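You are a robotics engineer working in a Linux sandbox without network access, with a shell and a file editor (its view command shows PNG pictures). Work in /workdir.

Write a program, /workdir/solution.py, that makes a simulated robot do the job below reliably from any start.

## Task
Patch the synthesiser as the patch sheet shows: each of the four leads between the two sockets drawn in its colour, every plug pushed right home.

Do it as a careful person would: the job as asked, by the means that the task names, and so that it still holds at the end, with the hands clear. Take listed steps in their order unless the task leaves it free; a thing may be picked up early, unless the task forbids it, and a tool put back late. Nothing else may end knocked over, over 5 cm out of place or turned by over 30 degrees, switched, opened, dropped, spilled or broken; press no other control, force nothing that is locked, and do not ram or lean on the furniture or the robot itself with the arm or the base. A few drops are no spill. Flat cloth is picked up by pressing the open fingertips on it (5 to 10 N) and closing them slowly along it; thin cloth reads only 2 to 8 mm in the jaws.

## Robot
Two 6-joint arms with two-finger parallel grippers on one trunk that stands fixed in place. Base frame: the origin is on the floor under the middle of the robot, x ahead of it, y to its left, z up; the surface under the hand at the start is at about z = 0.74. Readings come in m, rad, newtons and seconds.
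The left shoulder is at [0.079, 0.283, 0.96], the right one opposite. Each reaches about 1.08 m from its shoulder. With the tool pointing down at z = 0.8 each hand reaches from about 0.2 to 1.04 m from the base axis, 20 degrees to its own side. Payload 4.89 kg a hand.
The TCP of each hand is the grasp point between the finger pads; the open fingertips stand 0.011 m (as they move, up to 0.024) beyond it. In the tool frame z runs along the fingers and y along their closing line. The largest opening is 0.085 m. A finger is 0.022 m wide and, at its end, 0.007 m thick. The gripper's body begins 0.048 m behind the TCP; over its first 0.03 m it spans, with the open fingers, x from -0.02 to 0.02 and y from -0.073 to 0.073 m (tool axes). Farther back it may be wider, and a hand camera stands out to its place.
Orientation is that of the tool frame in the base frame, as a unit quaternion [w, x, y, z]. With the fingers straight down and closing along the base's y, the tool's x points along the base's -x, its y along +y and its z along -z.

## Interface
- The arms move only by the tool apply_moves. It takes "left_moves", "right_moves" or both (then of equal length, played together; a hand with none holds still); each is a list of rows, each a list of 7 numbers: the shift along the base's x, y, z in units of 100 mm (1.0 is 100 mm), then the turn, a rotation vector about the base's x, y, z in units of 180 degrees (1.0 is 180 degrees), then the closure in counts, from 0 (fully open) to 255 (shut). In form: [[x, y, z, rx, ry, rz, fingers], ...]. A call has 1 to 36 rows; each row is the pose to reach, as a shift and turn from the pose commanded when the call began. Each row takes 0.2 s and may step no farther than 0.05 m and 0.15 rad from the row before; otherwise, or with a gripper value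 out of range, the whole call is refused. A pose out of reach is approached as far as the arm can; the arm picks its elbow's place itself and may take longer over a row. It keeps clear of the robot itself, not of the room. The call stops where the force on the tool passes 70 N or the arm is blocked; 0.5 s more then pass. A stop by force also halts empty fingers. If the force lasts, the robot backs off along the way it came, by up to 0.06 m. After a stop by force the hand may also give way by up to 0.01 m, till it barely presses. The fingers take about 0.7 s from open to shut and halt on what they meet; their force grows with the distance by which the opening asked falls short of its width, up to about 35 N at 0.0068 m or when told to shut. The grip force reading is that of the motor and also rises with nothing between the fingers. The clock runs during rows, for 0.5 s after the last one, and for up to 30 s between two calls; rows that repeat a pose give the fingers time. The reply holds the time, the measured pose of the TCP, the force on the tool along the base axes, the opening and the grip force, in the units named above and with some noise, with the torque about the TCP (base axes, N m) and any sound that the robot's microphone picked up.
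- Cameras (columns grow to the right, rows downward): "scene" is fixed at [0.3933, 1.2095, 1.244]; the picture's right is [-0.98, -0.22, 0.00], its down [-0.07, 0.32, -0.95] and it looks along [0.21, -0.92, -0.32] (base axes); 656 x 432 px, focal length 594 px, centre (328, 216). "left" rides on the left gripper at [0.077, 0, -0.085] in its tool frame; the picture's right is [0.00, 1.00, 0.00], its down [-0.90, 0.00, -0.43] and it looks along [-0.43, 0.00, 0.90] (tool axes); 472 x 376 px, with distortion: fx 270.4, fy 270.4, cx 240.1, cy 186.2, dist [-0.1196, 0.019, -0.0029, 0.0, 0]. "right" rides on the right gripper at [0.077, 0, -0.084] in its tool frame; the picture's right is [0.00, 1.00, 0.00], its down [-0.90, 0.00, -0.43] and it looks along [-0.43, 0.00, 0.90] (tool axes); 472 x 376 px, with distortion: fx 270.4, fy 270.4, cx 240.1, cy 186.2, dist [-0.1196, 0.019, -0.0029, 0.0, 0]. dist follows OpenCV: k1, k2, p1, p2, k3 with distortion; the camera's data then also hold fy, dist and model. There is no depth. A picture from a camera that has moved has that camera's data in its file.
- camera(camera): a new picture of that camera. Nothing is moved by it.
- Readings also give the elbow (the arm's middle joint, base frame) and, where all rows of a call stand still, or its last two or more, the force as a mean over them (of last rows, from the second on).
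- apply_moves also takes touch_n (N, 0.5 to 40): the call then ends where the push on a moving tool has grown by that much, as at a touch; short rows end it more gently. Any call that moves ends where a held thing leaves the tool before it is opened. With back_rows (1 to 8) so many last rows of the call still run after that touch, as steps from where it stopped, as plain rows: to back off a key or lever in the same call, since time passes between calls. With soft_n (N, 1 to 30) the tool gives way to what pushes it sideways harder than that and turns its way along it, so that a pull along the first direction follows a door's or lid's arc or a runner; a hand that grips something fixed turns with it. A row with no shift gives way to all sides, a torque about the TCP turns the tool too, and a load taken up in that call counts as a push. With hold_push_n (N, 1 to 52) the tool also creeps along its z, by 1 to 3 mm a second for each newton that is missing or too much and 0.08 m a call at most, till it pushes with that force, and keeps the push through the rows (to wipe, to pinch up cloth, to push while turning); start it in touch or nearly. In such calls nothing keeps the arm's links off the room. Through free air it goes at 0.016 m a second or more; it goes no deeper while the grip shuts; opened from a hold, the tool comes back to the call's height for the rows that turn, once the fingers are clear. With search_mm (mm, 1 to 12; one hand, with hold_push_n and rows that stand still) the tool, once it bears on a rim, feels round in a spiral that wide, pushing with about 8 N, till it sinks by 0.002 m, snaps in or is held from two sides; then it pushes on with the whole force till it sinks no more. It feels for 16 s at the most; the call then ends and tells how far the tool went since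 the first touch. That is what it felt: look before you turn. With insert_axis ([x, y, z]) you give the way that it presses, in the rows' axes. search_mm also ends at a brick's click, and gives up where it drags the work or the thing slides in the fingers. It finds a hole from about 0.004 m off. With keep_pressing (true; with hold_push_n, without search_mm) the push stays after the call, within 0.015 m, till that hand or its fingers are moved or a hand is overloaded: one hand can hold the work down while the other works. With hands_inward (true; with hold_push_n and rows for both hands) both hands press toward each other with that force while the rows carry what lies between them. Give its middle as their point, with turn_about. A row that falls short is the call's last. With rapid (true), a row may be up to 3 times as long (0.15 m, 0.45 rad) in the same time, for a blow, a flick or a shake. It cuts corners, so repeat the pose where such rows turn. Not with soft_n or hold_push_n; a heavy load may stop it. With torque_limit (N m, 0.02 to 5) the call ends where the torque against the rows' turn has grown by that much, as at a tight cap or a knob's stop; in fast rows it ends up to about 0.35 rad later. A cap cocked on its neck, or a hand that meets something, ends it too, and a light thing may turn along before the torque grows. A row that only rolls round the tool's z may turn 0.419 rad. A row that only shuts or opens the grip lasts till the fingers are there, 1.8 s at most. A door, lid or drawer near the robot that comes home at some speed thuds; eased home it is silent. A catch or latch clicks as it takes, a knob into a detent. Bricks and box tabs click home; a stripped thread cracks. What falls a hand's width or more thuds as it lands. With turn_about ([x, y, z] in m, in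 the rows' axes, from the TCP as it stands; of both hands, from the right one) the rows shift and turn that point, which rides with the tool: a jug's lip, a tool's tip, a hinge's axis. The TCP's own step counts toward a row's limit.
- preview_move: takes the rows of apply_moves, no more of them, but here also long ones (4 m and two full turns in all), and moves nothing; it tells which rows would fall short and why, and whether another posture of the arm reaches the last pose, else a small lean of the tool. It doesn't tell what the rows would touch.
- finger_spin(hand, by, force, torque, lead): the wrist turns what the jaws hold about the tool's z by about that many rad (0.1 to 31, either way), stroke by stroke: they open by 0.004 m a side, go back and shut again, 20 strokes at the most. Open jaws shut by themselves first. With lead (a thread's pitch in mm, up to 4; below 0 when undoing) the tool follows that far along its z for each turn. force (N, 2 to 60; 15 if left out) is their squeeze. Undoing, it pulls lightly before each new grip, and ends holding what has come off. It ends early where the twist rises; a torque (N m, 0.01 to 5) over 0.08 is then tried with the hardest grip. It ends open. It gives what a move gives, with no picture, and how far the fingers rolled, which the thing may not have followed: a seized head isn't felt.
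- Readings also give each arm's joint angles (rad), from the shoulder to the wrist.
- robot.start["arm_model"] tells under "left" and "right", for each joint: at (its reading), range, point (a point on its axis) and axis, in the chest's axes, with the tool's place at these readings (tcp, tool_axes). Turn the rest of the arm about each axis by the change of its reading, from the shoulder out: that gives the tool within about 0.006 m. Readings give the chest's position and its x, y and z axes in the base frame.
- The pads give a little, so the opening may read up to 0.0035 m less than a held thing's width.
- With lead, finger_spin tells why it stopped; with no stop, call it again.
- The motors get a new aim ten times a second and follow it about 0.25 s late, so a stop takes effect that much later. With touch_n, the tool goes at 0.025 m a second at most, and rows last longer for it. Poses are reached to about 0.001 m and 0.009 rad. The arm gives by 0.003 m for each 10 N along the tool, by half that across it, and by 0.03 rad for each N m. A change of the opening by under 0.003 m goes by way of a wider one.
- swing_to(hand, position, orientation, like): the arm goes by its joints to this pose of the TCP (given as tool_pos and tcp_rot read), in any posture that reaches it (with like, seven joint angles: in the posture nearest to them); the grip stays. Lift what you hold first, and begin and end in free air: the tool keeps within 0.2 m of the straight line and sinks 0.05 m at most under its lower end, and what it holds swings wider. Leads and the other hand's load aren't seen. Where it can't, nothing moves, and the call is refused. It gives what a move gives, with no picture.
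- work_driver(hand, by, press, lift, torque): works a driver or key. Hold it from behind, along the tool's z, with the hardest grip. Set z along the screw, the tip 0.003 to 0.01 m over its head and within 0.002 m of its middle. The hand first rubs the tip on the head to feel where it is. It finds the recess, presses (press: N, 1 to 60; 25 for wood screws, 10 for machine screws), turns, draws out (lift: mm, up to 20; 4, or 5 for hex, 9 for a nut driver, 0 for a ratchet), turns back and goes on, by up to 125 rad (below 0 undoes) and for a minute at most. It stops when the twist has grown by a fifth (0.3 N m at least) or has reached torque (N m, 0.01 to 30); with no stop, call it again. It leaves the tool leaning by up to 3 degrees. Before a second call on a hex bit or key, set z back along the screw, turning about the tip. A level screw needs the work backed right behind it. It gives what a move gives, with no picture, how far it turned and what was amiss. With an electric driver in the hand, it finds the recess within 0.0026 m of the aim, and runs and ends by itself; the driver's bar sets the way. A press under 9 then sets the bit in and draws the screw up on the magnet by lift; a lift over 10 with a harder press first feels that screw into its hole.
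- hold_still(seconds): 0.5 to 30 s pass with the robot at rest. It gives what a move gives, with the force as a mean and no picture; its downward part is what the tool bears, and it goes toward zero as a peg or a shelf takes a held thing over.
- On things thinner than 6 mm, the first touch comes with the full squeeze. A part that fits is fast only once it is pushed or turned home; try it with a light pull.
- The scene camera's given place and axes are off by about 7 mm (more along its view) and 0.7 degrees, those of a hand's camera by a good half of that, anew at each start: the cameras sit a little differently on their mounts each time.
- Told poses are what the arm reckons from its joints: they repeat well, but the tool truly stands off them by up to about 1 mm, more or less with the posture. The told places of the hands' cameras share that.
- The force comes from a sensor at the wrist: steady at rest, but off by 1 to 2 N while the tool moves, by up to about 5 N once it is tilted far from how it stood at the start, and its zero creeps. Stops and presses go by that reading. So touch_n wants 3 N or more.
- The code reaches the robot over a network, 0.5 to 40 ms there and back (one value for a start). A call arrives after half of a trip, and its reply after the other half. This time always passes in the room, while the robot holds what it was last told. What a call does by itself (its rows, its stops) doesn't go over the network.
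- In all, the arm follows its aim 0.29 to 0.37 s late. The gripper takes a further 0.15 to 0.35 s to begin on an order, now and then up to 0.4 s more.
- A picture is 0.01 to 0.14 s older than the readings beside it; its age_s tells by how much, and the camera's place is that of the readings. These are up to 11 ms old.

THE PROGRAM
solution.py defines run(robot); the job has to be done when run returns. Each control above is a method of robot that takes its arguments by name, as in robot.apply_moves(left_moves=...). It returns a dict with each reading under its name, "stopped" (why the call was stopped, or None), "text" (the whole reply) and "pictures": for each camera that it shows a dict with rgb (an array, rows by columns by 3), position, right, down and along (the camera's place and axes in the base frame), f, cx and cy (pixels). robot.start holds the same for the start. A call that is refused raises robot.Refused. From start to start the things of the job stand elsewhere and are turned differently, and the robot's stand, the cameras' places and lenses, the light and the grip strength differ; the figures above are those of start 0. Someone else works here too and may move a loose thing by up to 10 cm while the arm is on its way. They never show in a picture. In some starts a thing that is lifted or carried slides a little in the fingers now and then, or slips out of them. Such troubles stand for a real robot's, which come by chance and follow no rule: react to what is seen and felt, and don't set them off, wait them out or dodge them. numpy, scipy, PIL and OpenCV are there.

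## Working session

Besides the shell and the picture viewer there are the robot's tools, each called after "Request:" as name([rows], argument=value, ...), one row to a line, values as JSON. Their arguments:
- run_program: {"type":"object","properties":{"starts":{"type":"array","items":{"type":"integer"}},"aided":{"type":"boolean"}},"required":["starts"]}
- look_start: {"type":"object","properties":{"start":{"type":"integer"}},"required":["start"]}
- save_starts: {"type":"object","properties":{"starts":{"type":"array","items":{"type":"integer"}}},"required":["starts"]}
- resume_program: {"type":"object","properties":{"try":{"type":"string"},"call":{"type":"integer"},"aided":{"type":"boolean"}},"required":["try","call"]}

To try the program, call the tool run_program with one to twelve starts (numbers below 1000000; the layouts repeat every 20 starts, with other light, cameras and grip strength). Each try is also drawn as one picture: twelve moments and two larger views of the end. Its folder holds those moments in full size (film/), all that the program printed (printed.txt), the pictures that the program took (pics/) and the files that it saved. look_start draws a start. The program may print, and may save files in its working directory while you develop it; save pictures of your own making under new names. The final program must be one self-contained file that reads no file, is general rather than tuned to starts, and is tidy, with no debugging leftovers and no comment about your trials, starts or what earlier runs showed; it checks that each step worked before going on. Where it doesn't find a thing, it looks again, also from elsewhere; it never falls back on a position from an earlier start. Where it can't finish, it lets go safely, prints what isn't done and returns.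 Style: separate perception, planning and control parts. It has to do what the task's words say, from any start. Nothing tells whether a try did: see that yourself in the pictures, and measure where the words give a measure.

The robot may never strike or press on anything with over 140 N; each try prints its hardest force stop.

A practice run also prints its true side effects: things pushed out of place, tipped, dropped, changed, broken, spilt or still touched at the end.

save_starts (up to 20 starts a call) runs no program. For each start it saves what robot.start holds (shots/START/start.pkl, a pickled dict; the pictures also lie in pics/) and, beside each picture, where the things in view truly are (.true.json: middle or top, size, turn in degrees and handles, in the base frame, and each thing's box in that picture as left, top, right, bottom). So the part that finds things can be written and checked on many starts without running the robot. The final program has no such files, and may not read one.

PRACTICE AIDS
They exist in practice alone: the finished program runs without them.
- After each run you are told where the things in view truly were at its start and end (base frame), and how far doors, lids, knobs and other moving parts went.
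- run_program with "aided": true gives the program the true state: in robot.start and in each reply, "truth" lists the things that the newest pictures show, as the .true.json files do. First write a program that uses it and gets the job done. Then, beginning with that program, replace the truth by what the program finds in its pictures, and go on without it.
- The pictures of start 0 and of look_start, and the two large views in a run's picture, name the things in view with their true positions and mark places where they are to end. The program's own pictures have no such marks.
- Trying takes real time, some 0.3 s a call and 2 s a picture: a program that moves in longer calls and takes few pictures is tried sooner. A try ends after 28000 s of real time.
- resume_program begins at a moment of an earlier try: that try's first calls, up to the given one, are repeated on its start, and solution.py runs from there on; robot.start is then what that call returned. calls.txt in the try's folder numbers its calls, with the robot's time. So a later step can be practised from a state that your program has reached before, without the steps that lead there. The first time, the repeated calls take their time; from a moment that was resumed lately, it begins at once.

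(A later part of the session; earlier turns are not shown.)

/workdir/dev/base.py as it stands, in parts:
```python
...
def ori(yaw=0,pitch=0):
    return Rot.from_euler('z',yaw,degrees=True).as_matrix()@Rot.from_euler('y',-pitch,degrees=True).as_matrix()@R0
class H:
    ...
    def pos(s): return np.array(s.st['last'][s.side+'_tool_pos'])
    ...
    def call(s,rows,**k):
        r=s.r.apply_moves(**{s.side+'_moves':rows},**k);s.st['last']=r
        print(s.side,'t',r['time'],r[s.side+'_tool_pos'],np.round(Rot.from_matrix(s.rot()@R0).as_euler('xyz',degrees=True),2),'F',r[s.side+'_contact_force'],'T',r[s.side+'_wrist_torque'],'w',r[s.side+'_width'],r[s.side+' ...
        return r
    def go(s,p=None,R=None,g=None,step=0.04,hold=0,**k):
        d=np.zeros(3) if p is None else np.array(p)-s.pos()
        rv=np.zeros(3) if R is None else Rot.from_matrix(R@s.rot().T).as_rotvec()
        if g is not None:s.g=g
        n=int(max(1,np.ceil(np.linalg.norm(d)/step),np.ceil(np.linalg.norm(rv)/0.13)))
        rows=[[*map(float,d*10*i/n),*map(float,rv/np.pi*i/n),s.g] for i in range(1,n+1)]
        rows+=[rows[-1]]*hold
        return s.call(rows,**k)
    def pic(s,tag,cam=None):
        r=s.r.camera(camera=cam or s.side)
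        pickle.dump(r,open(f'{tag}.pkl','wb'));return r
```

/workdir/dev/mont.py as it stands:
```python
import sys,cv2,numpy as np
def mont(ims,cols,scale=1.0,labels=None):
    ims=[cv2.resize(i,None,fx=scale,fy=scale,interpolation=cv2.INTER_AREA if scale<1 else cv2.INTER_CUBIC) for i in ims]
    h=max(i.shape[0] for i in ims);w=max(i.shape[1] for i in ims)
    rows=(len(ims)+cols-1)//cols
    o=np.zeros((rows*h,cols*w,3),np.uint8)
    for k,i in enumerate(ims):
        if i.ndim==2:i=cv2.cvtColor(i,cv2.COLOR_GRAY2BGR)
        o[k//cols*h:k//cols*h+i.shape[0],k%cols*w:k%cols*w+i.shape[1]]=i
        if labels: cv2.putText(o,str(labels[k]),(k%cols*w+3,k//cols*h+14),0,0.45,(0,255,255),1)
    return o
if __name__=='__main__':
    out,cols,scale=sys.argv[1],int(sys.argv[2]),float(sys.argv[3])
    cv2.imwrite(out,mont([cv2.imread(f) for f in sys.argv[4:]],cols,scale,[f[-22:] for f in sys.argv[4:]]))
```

Request:
run_program(starts=[0], aided=true)

```text
start 0: the program ran to its end; ended at 17 s after 20 calls; force stops 0; side effects: none; picture: runs/002_start0/film.png
truly, at the start (base frame, m): blue patch lead middle [0.543, 0.331, 0.743]; blue jack plug middle [0.65, 0.326, 0.747], turned 73.0 degrees; blue jack plug middle [0.634, 0.274, 0.747], turned 73.0 degrees; yellow patch lead middle [0.564, 0.158, 0.745]; yellow jack plug middle [0.656, 0.217, 0.747], turned 111.0 degrees; yellow jack plug middle [0.671, 0.165, 0.747], turned 107.0 degrees; green patch lead middle [0.585, 0.092, 0.743]; green jack plug middle [0.692, 0.102, 0.747], turned 81.0 degrees; green jack plug middle [0.683, 0.048, 0.747], turned 81.0 degrees; red patch lead middle [0.532, -0.001, 0.743]; red jack plug middle [0.638, -0.023, 0.747], turned 64.0 degrees; red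 jack plug middle [0.614, -0.072, 0.747], turned 64.0 degrees; synthesiser rate knob middle [0.828, 0.278, 0.822], turned to 135.0 degrees (shut 0.0, open 270.0); synthesiser tune knob middle [0.829, 0.221, 0.822], turned to 135.0 degrees (shut 0.0, open 270.0); synthesiser shape knob middle [0.83, 0.164, 0.822], turned to 135.0 degrees (shut 0.0, open 270.0); synthesiser gain knob middle [0.833, -0.045, 0.822], turned to 135.0 degrees (shut 0.0, open 270.0)
truly, at the end (base frame, m): blue patch lead middle [0.543, 0.331, 0.743]; blue jack plug middle [0.65, 0.326, 0.747], turned 73.0 degrees; blue jack plug middle [0.634, 0.274, 0.747], turned 73.0 degrees; yellow patch lead middle [0.564, 0.158, 0.745]; yellow jack plug middle [0.656, 0.217, 0.747], turned 111.0 degrees; yellow jack plug middle [0.671, 0.165, 0.747], turned 107.0 degrees; green patch lead middle [0.585, 0.092, 0.743]; green jack plug middle [0.692, 0.102, 0.747], turned 81.0 degrees; green jack plug middle [0.683, 0.048, 0.747], turned 81.0 degrees; red patch lead middle [0.532, -0.001, 0.743]; red jack plug middle [0.638, -0.023, 0.747], turned 64.0 degrees; red jack plug middle [0.614, -0.072, 0.747], turned 64.0 degrees; synthesiser rate knob middle [0.828, 0.278, 0.822], turned to 135.0 degrees (shut 0.0, open 270.0); synthesiser tune knob middle [0.829, 0.221, 0.822], turned to 135.0 degrees (shut 0.0, open 270.0); synthesiser shape knob middle [0.83, 0.164, 0.822], turned to 135.0 degrees (shut 0.0, open 270.0); patch synthesiser middle [0.822, 0.107, 0.778], turned -89.0 degrees
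truly, parts that move: synthesiser rate knob turns from 0 (shut) to 270 (open) degrees: 135 at the start, 135 to 135 on the way, 135 at the end; synthesiser tune knob turns from 0 (shut) to 270 (open) degrees: 135 at the start, 135 to 135 on the way, 135 at the end; synthesiser shape knob turns from 0 (shut) to 270 (open) degrees: 135 at the start, 135 to 135 on the way, 135 at the end; synthesiser gain knob turns from 0 (shut) to 270 (open) degrees: 135 at the start, 135 to 135 on the way, 135 at the end; synthesiser cutoff knob turns from 0 (shut) to 270 (open) degrees: 135 at the start, 135 to 135 on the way, 135 at the end; synthesiser peak knob turns from 0 (shut) to 270 (open) degrees: 135 at the start, 135 to 135 on the way, 135 at the end; synthesiser decay knob turns from 0 (shut) to 270 (open) degrees: 135 at the start, 135 to 135 on the way, 135 at the end
right t 2.2 [0.4994, -0.4002, 1.0502] [ 0.34 -0.11 -0.11] F [0.2, 0.6, -0.1] T [-0.1, 0.05, 0.0] w 0.0853 0.1 None [] ["right joints allow a turn about the tool's z of: [3.316, -2.793]"]
left t 4.4 [0.5994, 0.0997, 1.0497] [ 0.11 -0.11 -0.  ] F [-0.3, 0.3, -0.6] T [-0.04, -0.04, 0.01] w 0.0853 0.1 None [] ["left joints allow a turn about the tool's z of: [3.316, -2.618]"]
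dict_keys(['stopped', 'text', 'taken', 'truth', 'pictures'])
taken
left t 5.7 [0.6499, 0.1002, 1.0504] [-0.16 20.04 -0.26] F [-1.1, -0.3, 0.0] T [0.06, -0.11, -0.01] w 0.0853 0.0 None [] ["left joints allow a turn about the tool's z of: [3.316, -2.793]"]
left t 7.7 [0.6503, 0.1003, 1.0001] [ -0.32 -29.91   0.32] F [0.6, 0.0, -0.5] T [0.0, 0.03, 0.0] w 0.0853 0.0 None [] ["left joints allow a turn about the tool's z of: [3.316, -2.618]"]
left t 8.9 [0.7499, 0.1098, 0.9802] [ -0.12 -44.92   0.3 ] F [0.2, -0.3, -1.1] T [0.01, -0.11, 0.04] w 0.0853 0.0 None [] ["left joints allow a turn about the tool's z of: [3.142, -2.793]"]
left t 10.7 [0.6297, 0.1103, 0.8201] [  0.4  -35.28  -0.13] F [0.6, -0.1, -0.3] T [0.02, 0.04, -0.01] w 0.0853 0.0 None [] ["left joints allow a turn about the tool's z of: [3.316, -2.618]"]
left t 12.1 [0.7203, 0.1996, 0.7898] [ -0.1  -24.71  -0.1 ] F [0.3, -0.1, -0.4] T [0.01, 0.0, 0.0] w 0.0853 0.1 None [] ["left joints allow a turn about the tool's z of: [3.142, -2.793]"]
left t 13.5 [0.7198, 0.1995, 0.7898] [ 0.11 -0.11 -0.11] F [0.2, 0.6, -0.6] T [-0.07, 0.04, 0.0] w 0.0853 0.1 None [] ["left joints allow a turn about the tool's z of: [3.142, -2.793]"]
left t 14.9 [0.6394, 0.3296, 0.8198] [ -0.19  -0.26 -16.79] F [0.1, 0.2, 0.0] T [-0.01, 0.03, 0.0] w 0.0853 0.1 None [] ["left joints allow a turn about the tool's z of: [2.618, -3.316]"]
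left t 16.8 [0.641, 0.3292, 0.78] [  0.06   0.36 -17.25] F [0.1, 0.2, 0.1] T [-0.01, 0.02, 0.0] w 0.0349 0.0 None [] ["left joints allow a turn about the tool's z of: [2.618, -3.316]"]
```

```bash
cd /workdir; ls runs/002_start0 runs/002_start0/pics; cat runs/002_start0/calls.txt | head -5; python3 dev/mont.py tmp/a.png 3 1.3 runs/002_start0/pics/*left.png; python3 -c "
import pickle,glob
seen=set()
for f in sorted(glob.glob('runs/002_start0/*.pkl')):
    d=pickle.load(open(f,'rb'))
    for t in d['truth']:
        if t['name'] not in seen and 'knob' not in t['name']: print(f,t)
        seen.add(t['name'])
"
```

```text
runs/002_start0:
a0.pkl
a1.pkl
a2.pkl
a3.pkl
a4.pkl
a5.pkl
a6.pkl
a7.pkl
a8.pkl
calls.txt
film
film.png
pics
printed.txt
s.pkl
solution.py

runs/002_start0/pics:
000_left.json
000_left.png
000_right.json
000_right.png
000_scene.json
000_scene.png
003_left.json
003_left.png
006_left.json
006_left.png
008_left.json
008_left.png
010_left.json
010_left.png
013_left.json
013_left.png
015_left.json
015_left.png
017_left.json
017_left.png
019_left.json
019_left.png
022_left.json
022_left.png
023_scene.json
023_scene.png
1 2.2 s apply_moves
2 4.4 s apply_moves
3 4.4 s camera
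4 5.7 s apply_moves
5 5.7 s camera
runs/002_start0/a0.pkl {'name': 'blue patch lead', 'centre': [0.543, 0.331, 0.743], 'corners': [[0.492, 0.324, 0.742], [0.602, 0.284, 0.747], [0.617, 0.336, 0.747], [0.506, 0.37, 0.742]], 'top_z': 0.747}
runs/002_start0/a0.pkl {'name': 'blue jack plug', 'centre': [0.65, 0.326, 0.747], 'size': [0.014, 0.014, 0.072], 'yaw': 73.0, 'tilt': 90, 'foot_top_z': [0.74, 0.754]}
runs/002_start0/a0.pkl {'name': 'yellow patch lead', 'centre': [0.564, 0.158, 0.745], 'corners': [[0.514, 0.174, 0.742], [0.529, 0.119, 0.746], [0.638, 0.155, 0.747], [0.624, 0.205, 0.747]], 'top_z': 0.748}
runs/002_start0/a0.pkl {'name': 'yellow jack plug', 'centre': [0.656, 0.217, 0.747], 'size': [0.014, 0.014, 0.072], 'yaw': 111.0, 'tilt': 90, 'foot_top_z': [0.74, 0.754]}
runs/002_start0/a0.pkl {'name': 'green patch lead', 'centre': [0.585, 0.092, 0.743], 'corners': [[0.538, 0.068, 0.742], [0.65, 0.054, 0.747], [0.658, 0.107, 0.747], [0.549, 0.128, 0.742]], 'top_z': 0.747}
runs/002_start0/a0.pkl {'name': 'green jack plug', 'centre': [0.692, 0.102, 0.747], 'size': [0.014, 0.014, 0.072], 'yaw': 81.0, 'tilt': 90, 'foot_top_z': [0.74, 0.754]}
runs/002_start0/a0.pkl {'name': 'red patch lead', 'centre': [0.532, -0.001, 0.743], 'corners': [[0.478, -0.006, 0.742], [0.583, -0.057, 0.747], [0.607, -0.008, 0.747], [0.504, 0.041, 0.742]], 'top_z': 0.747}
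runs/002_start0/a0.pkl {'name': 'red jack plug', 'centre': [0.638, -0.023, 0.747], 'size': [0.014, 0.014, 0.072], 'yaw': 64.0, 'tilt': 90, 'foot_top_z': [0.74, 0.754]}
runs/002_start0/a4.pkl {'name': 'patch synthesiser', 'centre': [0.822, 0.107, 0.778], 'size': [0.42, 0.115, 0.077], 'yaw': -89.0, 'tilt': 0, 'foot_top_z': [0.74, 0.817]}
```

View /workdir/tmp/a.png

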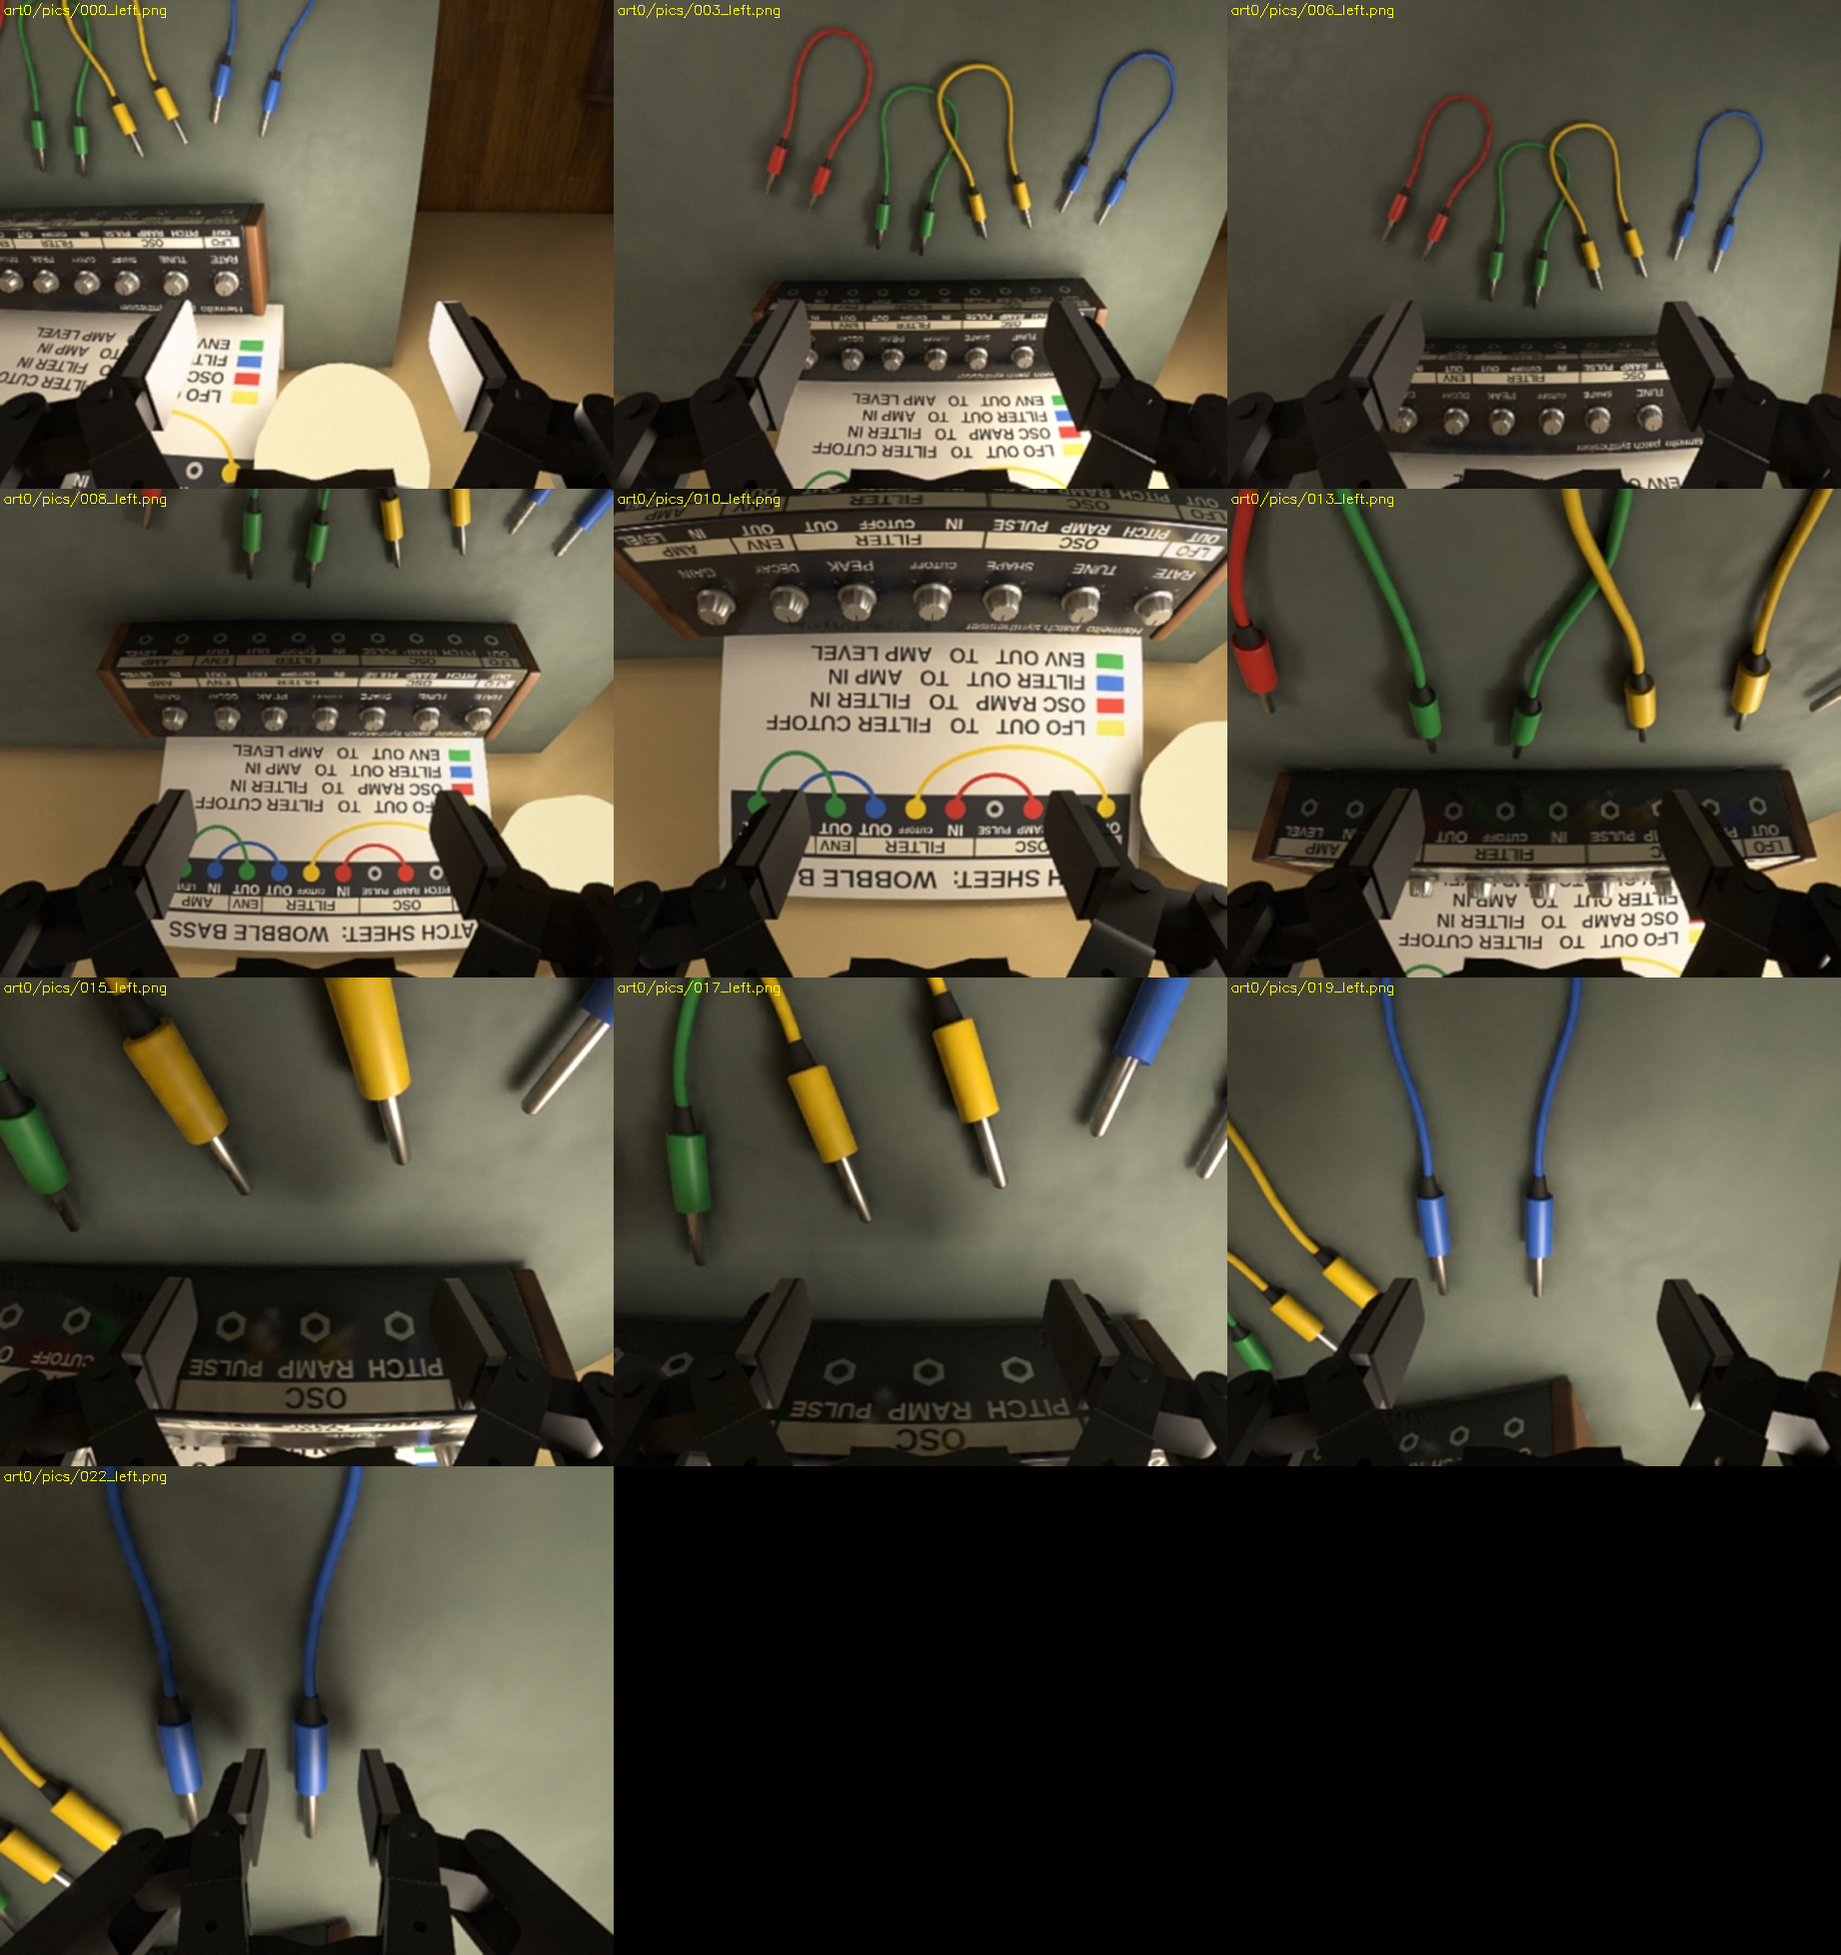

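```bash
cd /workdir; cat > dev/geo.py <<'E'
import numpy as np,cv2,pickle,json
def load(f):
    d=pickle.load(open(f,'rb'));return list(d['pictures'].values())[0]
def loadpng(f):
    p=json.load(open(f[:-4]+'.json'));p={k:(np.array(v) if isinstance(v,list) else v) for k,v in p.items()};p['rgb']=cv2.imread(f)[...,::-1].copy();return p
def KD(p): return np.array([[p['f'],0,p['cx']],[0,p.get('fy',p['f']),p['cy']],[0,0,1.]]),np.array(p.get('dist',np.zeros(5)),float)
def A(p): return np.array([p['right'],p['down'],p['along']])
def rays(p,uv):
    K,D=KD(p);n=cv2.undistortPointsIter(np.array(uv,float).reshape(-1,1,2),K,D,None,None,(3,50,1e-9)).reshape(-1,2)
    return np.c_[n,np.ones(len(n))]@A(p)
def proj(p,X):
    K,D=KD(p);c=(np.array(X,float).reshape(-1,3)-p['position'])@A(p).T
    x=c[:,0]/c[:,2];y=c[:,1]/c[:,2];r=x*x+y*y;k=1+D[0]*r+D[1]*r*r+D[4]*r**3
    return np.c_[(x*k+2*D[2]*x*y+D[3]*(r+2*x*x))*K[0,0]+K[0,2],(y*k+D[2]*(r+2*y*y)+2*D[3]*x*y)*K[1,1]+K[1,2]]
def ortho(p,o,u,v,w,h):
    jj,ii=np.meshgrid(np.arange(w),np.arange(h))
    X=np.array(o)+jj[...,None]*np.array(u)+ii[...,None]*np.array(v)
    m=proj(p,X).reshape(h,w,2).astype(np.float32)
    return cv2.remap(p['rgb'],m[...,0],m[...,1],cv2.INTER_CUBIC)
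E
cat > tmp/t.py <<'E'
import sys;sys.path.insert(0,'dev')
from geo import *
from mont import mont
ims=[]
for n in ['a2','a4','a5','a6']:
    p=load(f'runs/002_start0/{n}.pkl')
    yaw=np.radians(0.9);u=np.array([np.sin(yaw),-np.cos(yaw),0]);f=np.array([np.cos(yaw),np.sin(yaw),0])
    c=np.array([0.822,0.107,0.83])-f*0.056
    im=ortho(p,c-u*0.225,u*0.00025,[0,0,-0.00025],1800,400)
    im=((im/255.)**0.6*255).astype(np.uint8)[...,::-1].copy()
    for k in range(0,1800,40): cv2.line(im,(k+20,390),(k+20,400),(0,255,255))
    for k in range(0,400,40): cv2.line(im,(0,k),(20,k),(0,255,255));cv2.line(im,(890,k),(910,k),(0,255,255))
    ims.append(im[40:])
cv2.imwrite('tmp/a.png',mont(ims,1))
p=load('runs/002_start0/a8.pkl');a=np.radians(-17);f=np.array([np.cos(a),np.sin(a),0]);u=np.array([np.sin(a),-np.cos(a),0])
ims=[]
for n in ['a8','a7']:
    p=load(f'runs/002_start0/{n}.pkl')
    im=ortho(p,np.array([.65,.326,.747])-f*.05-u*.015,f*1e-4,u*1e-4,1000,300)[...,::-1].copy()
    for k in range(0,1000,100): cv2.line(im,(k,0),(k,60),(0,255,255))
    ims.append(im)
p=load('runs/002_start0/a6.pkl');a=np.radians(21);f=np.array([np.cos(a),np.sin(a),0]);u=np.array([np.sin(a),-np.cos(a),0])
print(p['position'])
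im=ortho(p,np.array([.656,.217,.747])-f*.05-u*.015,f*1e-4,u*1e-4,1000,300)[...,::-1].copy()
for k in range(0,1000,100): cv2.line(im,(k,0),(k,60),(0,255,255))
ims.append(im)
cv2.imwrite('tmp/b.png',mont(ims,1))
E
python3 tmp/t.py
```

```text
[0.6427 0.1994 0.8744]
```

View /workdir/tmp/a.png

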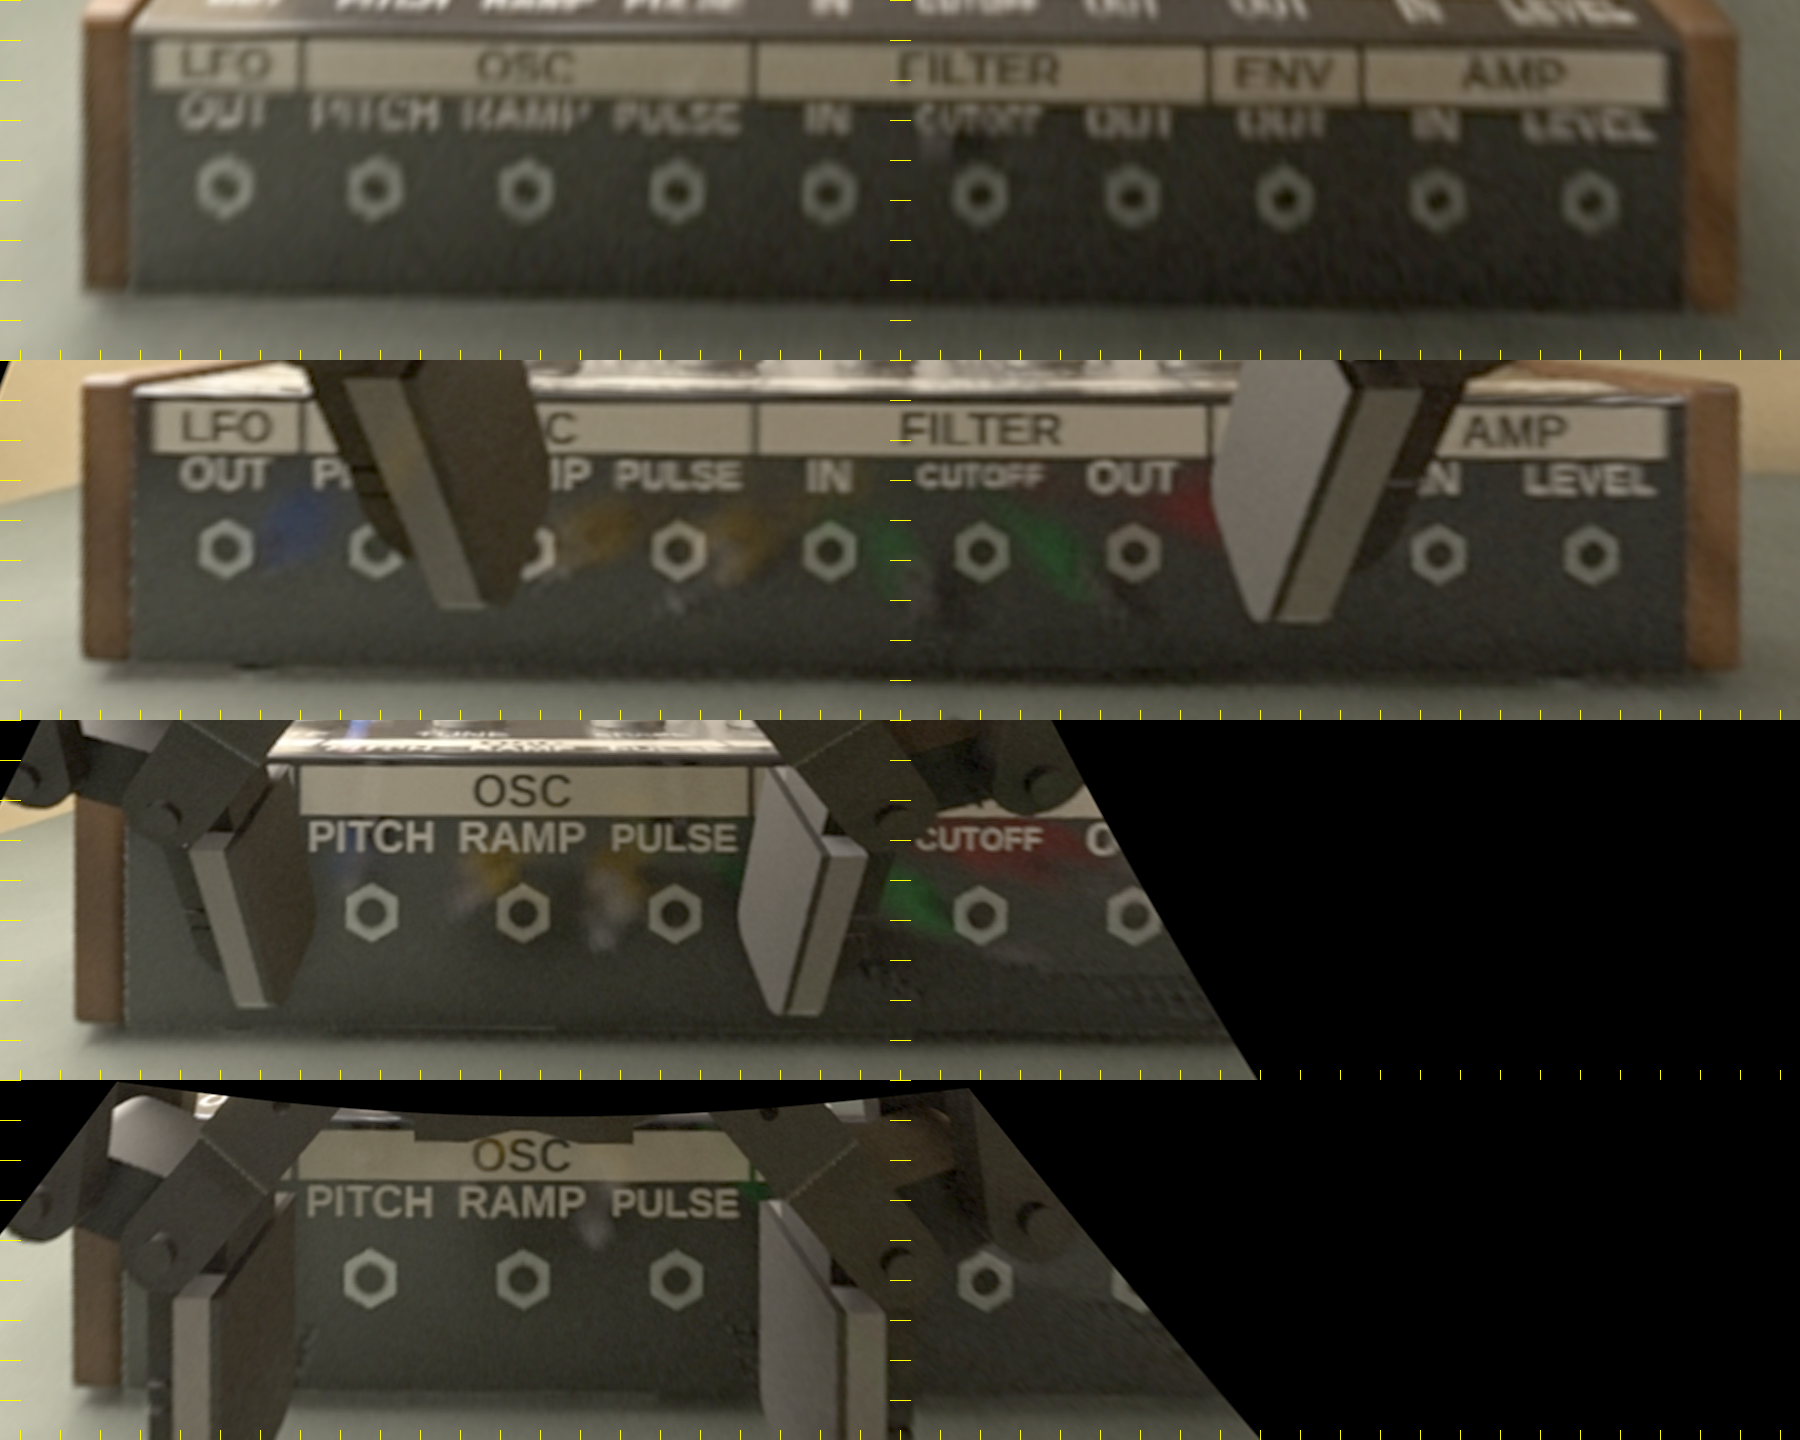

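View /workdir/tmp/b.png

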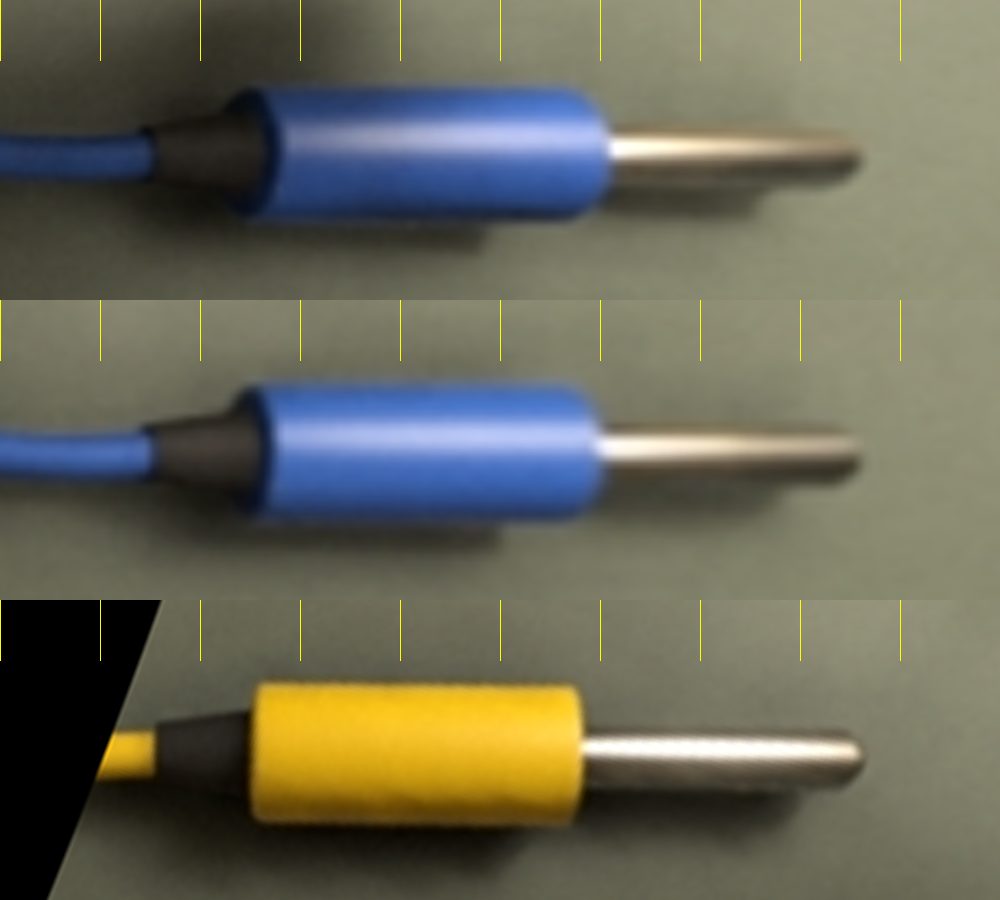

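```bash
cd /workdir; cat dev/base.py > solution.py; cat >> solution.py <<'E'
def tr(h,tag,col):
    r=h.pic(tag,'scene')
    for t in r['truth']:
        if col+' jack' in t['name'] or t['name']=='patch synthesiser':print('   ',tag,t['name'],t['centre'],t['yaw'],t['tilt'])
    return r['truth']
def run(robot):
    st={'last':robot.start}
    L=H(robot,'left',st);R=H(robot,'right',st)
    R.go([0.5,-0.4,1.05])
    yaw=np.radians(0.9);u=np.array([np.sin(yaw),-np.cos(yaw),0]);f=np.array([np.cos(yaw),np.sin(yaw),0])
    sock=lambda i:np.array([0.822,0.107,0.772])-f*0.056+u*(i-4.5)*0.038
    Z=np.array([0,0,1.])
    for k,i in enumerate([0,5]):
        T=[t for t in tr(L,f's{k}','yellow') if t['name']=='yellow jack plug' and t['centre'][2]<0.765]
        t=max(T,key=lambda t:t['centre'][1])
        a=t['yaw']-90;d=np.array([np.cos(np.radians(a)),np.sin(np.radians(a)),0])
        g=np.array(t['centre'])-0.012*d;g[2]=0.7655
        L.go(g+0.05*Z,ori(a),g=160);L.go(g+0.02*Z,ori(a));L.go(g,ori(a),touch_n=5)
        L.pic(f'b{k}0')
        L.go(g=255);L.pic(f'b{k}1')
        L.go(g+0.04*Z,step=0.02);L.pic(f'b{k}2');tr(L,f's{k}a','yellow')
        p=sock(i)+0.0185*Z-f*0.048
        L.go(p-0.02*f+0.01*Z,ori(0.9),step=0.02);L.go(p-0.005*f,ori(0.9),hold=3);L.pic(f'b{k}3');tr(L,f's{k}b','yellow')
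        for j in range(1,14):
            r=L.call([[*(f*0.03),0,0,0,255]]*3)
            if abs(r['left_contact_force'][0])>20:break
        L.pic(f'b{k}4');tr(L,f's{k}c','yellow')
        L.go(g=170);L.pic(f'b{k}5');L.go(L.pos()+0.1*Z);L.pic(f'b{k}6');tr(L,f's{k}d','yellow')
E
```

```text
(no output)
```

Request:
run_program(starts=[0], aided=true)

```text
start 0: the program ran to its end; ended at 59 s after 69 calls; force stops 0; side effects: none; picture: runs/003_start0/film.png
truly, at the start (base frame, m): blue patch lead middle [0.543, 0.331, 0.743]; blue jack plug middle [0.65, 0.326, 0.747], turned 73.0 degrees; blue jack plug middle [0.634, 0.274, 0.747], turned 73.0 degrees; yellow patch lead middle [0.564, 0.158, 0.745]; yellow jack plug middle [0.656, 0.217, 0.747], turned 111.0 degrees; yellow jack plug middle [0.671, 0.165, 0.747], turned 107.0 degrees; green patch lead middle [0.585, 0.092, 0.743]; green jack plug middle [0.692, 0.102, 0.747], turned 81.0 degrees; green jack plug middle [0.683, 0.048, 0.747], turned 81.0 degrees; red patch lead middle [0.532, -0.001, 0.743]; red jack plug middle [0.638, -0.023, 0.747], turned 64.0 degrees; red jack plug middle [0.614, -0.072, 0.747], turned 64.0 degrees; synthesiser rate knob middle [0.828, 0.278, 0.822], turned to 135.0 degrees (shut 0.0, open 270.0); synthesiser tune knob middle [0.829, 0.221, 0.822], turned to 135.0 degrees (shut 0.0, open 270.0); synthesiser shape knob middle [0.83, 0.164, 0.822], turned to 135.0 degrees (shut 0.0, open 270.0); synthesiser gain knob middle [0.833, -0.045, 0.822], turned to 135.0 degrees (shut 0.0, open 270.0)
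truly, at the end (base frame, m): blue patch lead middle [0.543, 0.331, 0.743]; blue jack plug middle [0.65, 0.326, 0.747], turned 73.0 degrees; blue jack plug middle [0.634, 0.274, 0.747], turned 73.0 degrees; yellow patch lead middle [0.665, 0.18, 0.76]; yellow jack plug middle [0.755, 0.277, 0.774], turned 91.0 degrees; yellow jack plug middle [0.758, 0.087, 0.774], turned 91.0 degrees; green patch lead middle [0.585, 0.092, 0.743]; green jack plug middle [0.692, 0.102, 0.747], turned 81.0 degrees; green jack plug middle [0.683, 0.048, 0.747], turned 81.0 degrees; red patch lead middle [0.532, -0.001, 0.743]; red jack plug middle [0.638, -0.023, 0.747], turned 64.0 degrees; red jack plug middle [0.614, -0.072, 0.747], turned 64.0 degrees; synthesiser cutoff knob middle [0.831, 0.115, 0.822], turned to 135.0 degrees (shut 0.0, open 270.0); synthesiser peak knob middle [0.831, 0.061, 0.822], turned to 135.0 degrees (shut 0.0, open 270.0); synthesiser shape knob middle [0.83, 0.164, 0.822], turned to 135.0 degrees (shut 0.0, open 270.0); synthesiser decay knob middle [0.832, 0.012, 0.822], turned to 135.0 degrees (shut 0.0, open 270.0)
truly, parts that move: synthesiser rate knob turns from 0 (shut) to 270 (open) degrees: 135 at the start, 135 to 135 on the way, 135 at the end; synthesiser tune knob turns from 0 (shut) to 270 (open) degrees: 135 at the start, 135 to 135 on the way, 135 at the end; synthesiser shape knob turns from 0 (shut) to 270 (open) degrees: 135 at the start, 135 to 135 on the way, 135 at the end; synthesiser gain knob turns from 0 (shut) to 270 (open) degrees: 135 at the start, 135 to 135 on the way, 135 at the end; synthesiser cutoff knob turns from 0 (shut) to 270 (open) degrees: 135 at the start, 135 to 135 on the way, 135 at the end; synthesiser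 peak knob turns from 0 (shut) to 270 (open) degrees: 135 at the start, 135 to 135 on the way, 135 at the end; synthesiser decay knob turns from 0 (shut) to 270 (open) degrees: 135 at the start, 135 to 135 on the way, 135 at the end
-2.0, 2.2] T [-0.03, -0.08, -0.12] w 0.0137 35.4 None [] ["left joints allow a turn about the tool's z of: [3.316, -2.618]"]
left t 46.5 [0.7274, 0.0859, 0.7914] [-0.23 -0.11  0.92] F [-4.6, -2.0, 3.2] T [-0.05, -0.15, -0.12] w 0.0137 34.4 None [] ["left joints allow a turn about the tool's z of: [3.316, -2.618]"]
left t 47.7 [0.73, 0.086, 0.7912] [-0.23 -0.23  0.92] F [-3.5, -2.0, 3.3] T [-0.03, -0.21, -0.11] w 0.0137 34.7 None [] ["left joints allow a turn about the tool's z of: [3.316, -2.618]"]
left t 48.9 [0.7334, 0.0862, 0.7912] [-0.34 -0.11  0.92] F [-5.5, -2.6, 3.1] T [-0.05, -0.14, -0.13] w 0.0137 34.6 None [] ["left joints allow a turn about the tool's z of: [3.316, -2.618]"]
left t 50.1 [0.7346, 0.0859, 0.7914] [-0.23  0.    1.03] F [-9.3, -1.7, 4.0] T [-0.04, -0.06, -0.09] w 0.0137 34.7 None [] ["left joints allow a turn about the tool's z of: [3.316, -2.618]"]
left t 51.3 [0.7374, 0.0862, 0.7915] [-0.23  0.12  1.03] F [-9.5, -1.6, 4.0] T [-0.05, -0.1, -0.09] w 0.0137 34.9 None [] ["left joints allow a turn about the tool's z of: [3.316, -2.618]"]
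left t 52.5 [0.7407, 0.0859, 0.7916] [-0.23  0.12  1.03] F [-9.7, -1.6, 3.6] T [-0.07, -0.09, -0.09] w 0.0137 35.0 None [] ["left joints allow a turn about the tool's z of: [3.316, -2.618]"]
left t 53.6 [0.7439, 0.086, 0.7914] [-0.23  0.12  1.03] F [-9.7, -2.1, 3.9] T [-0.01, -0.12, -0.09] w 0.0137 34.9 None [] ["left joints allow a turn about the tool's z of: [3.316, -2.618]"]
left t 54.9 [0.7456, 0.0864, 0.7914] [-0.11  0.23  1.03] F [-12.0, -0.2, 4.7] T [-0.05, -0.02, -0.06] w 0.0137 34.8 None [] ["left joints allow a turn about the tool's z of: [3.316, -2.618]", 'heard: snap']
left t 56.0 [0.7457, 0.0864, 0.7914] [0.12 0.57 1.03] F [-20.8, 0.4, 6.7] T [-0.05, 0.06, 0.0] w 0.0137 34.8 None [] ["left joints allow a turn about the tool's z of: [3.316, -2.618]"]
    s1c yellow jack plug [0.755, 0.277, 0.774] 91.0 90
    s1c yellow jack plug [0.758, 0.087, 0.774] 91.0 90
    s1c patch synthesiser [0.822, 0.107, 0.778] -89.0 0
left t 57.7 [0.7457, 0.0865, 0.7913] [0.12 0.57 0.92] F [-0.3, 0.2, -0.3] T [-0.02, -0.01, 0.01] w 0.0283 0.1 None [] ["left joints allow a turn about the tool's z of: [3.316, -2.618]"]
left t 58.9 [0.752, 0.0867, 0.8908] [ 0.11 -0.    0.92] F [-0.3, -0.1, -0.8] T [0.04, -0.04, -0.01] w 0.0283 0.1 None [] ["left joints allow a turn about the tool's z of: [3.316, -2.618]"]
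    s1d yellow jack plug [0.755, 0.277, 0.774] 91.0 90
    s1d yellow jack plug [0.758, 0.087, 0.774] 91.0 90
```

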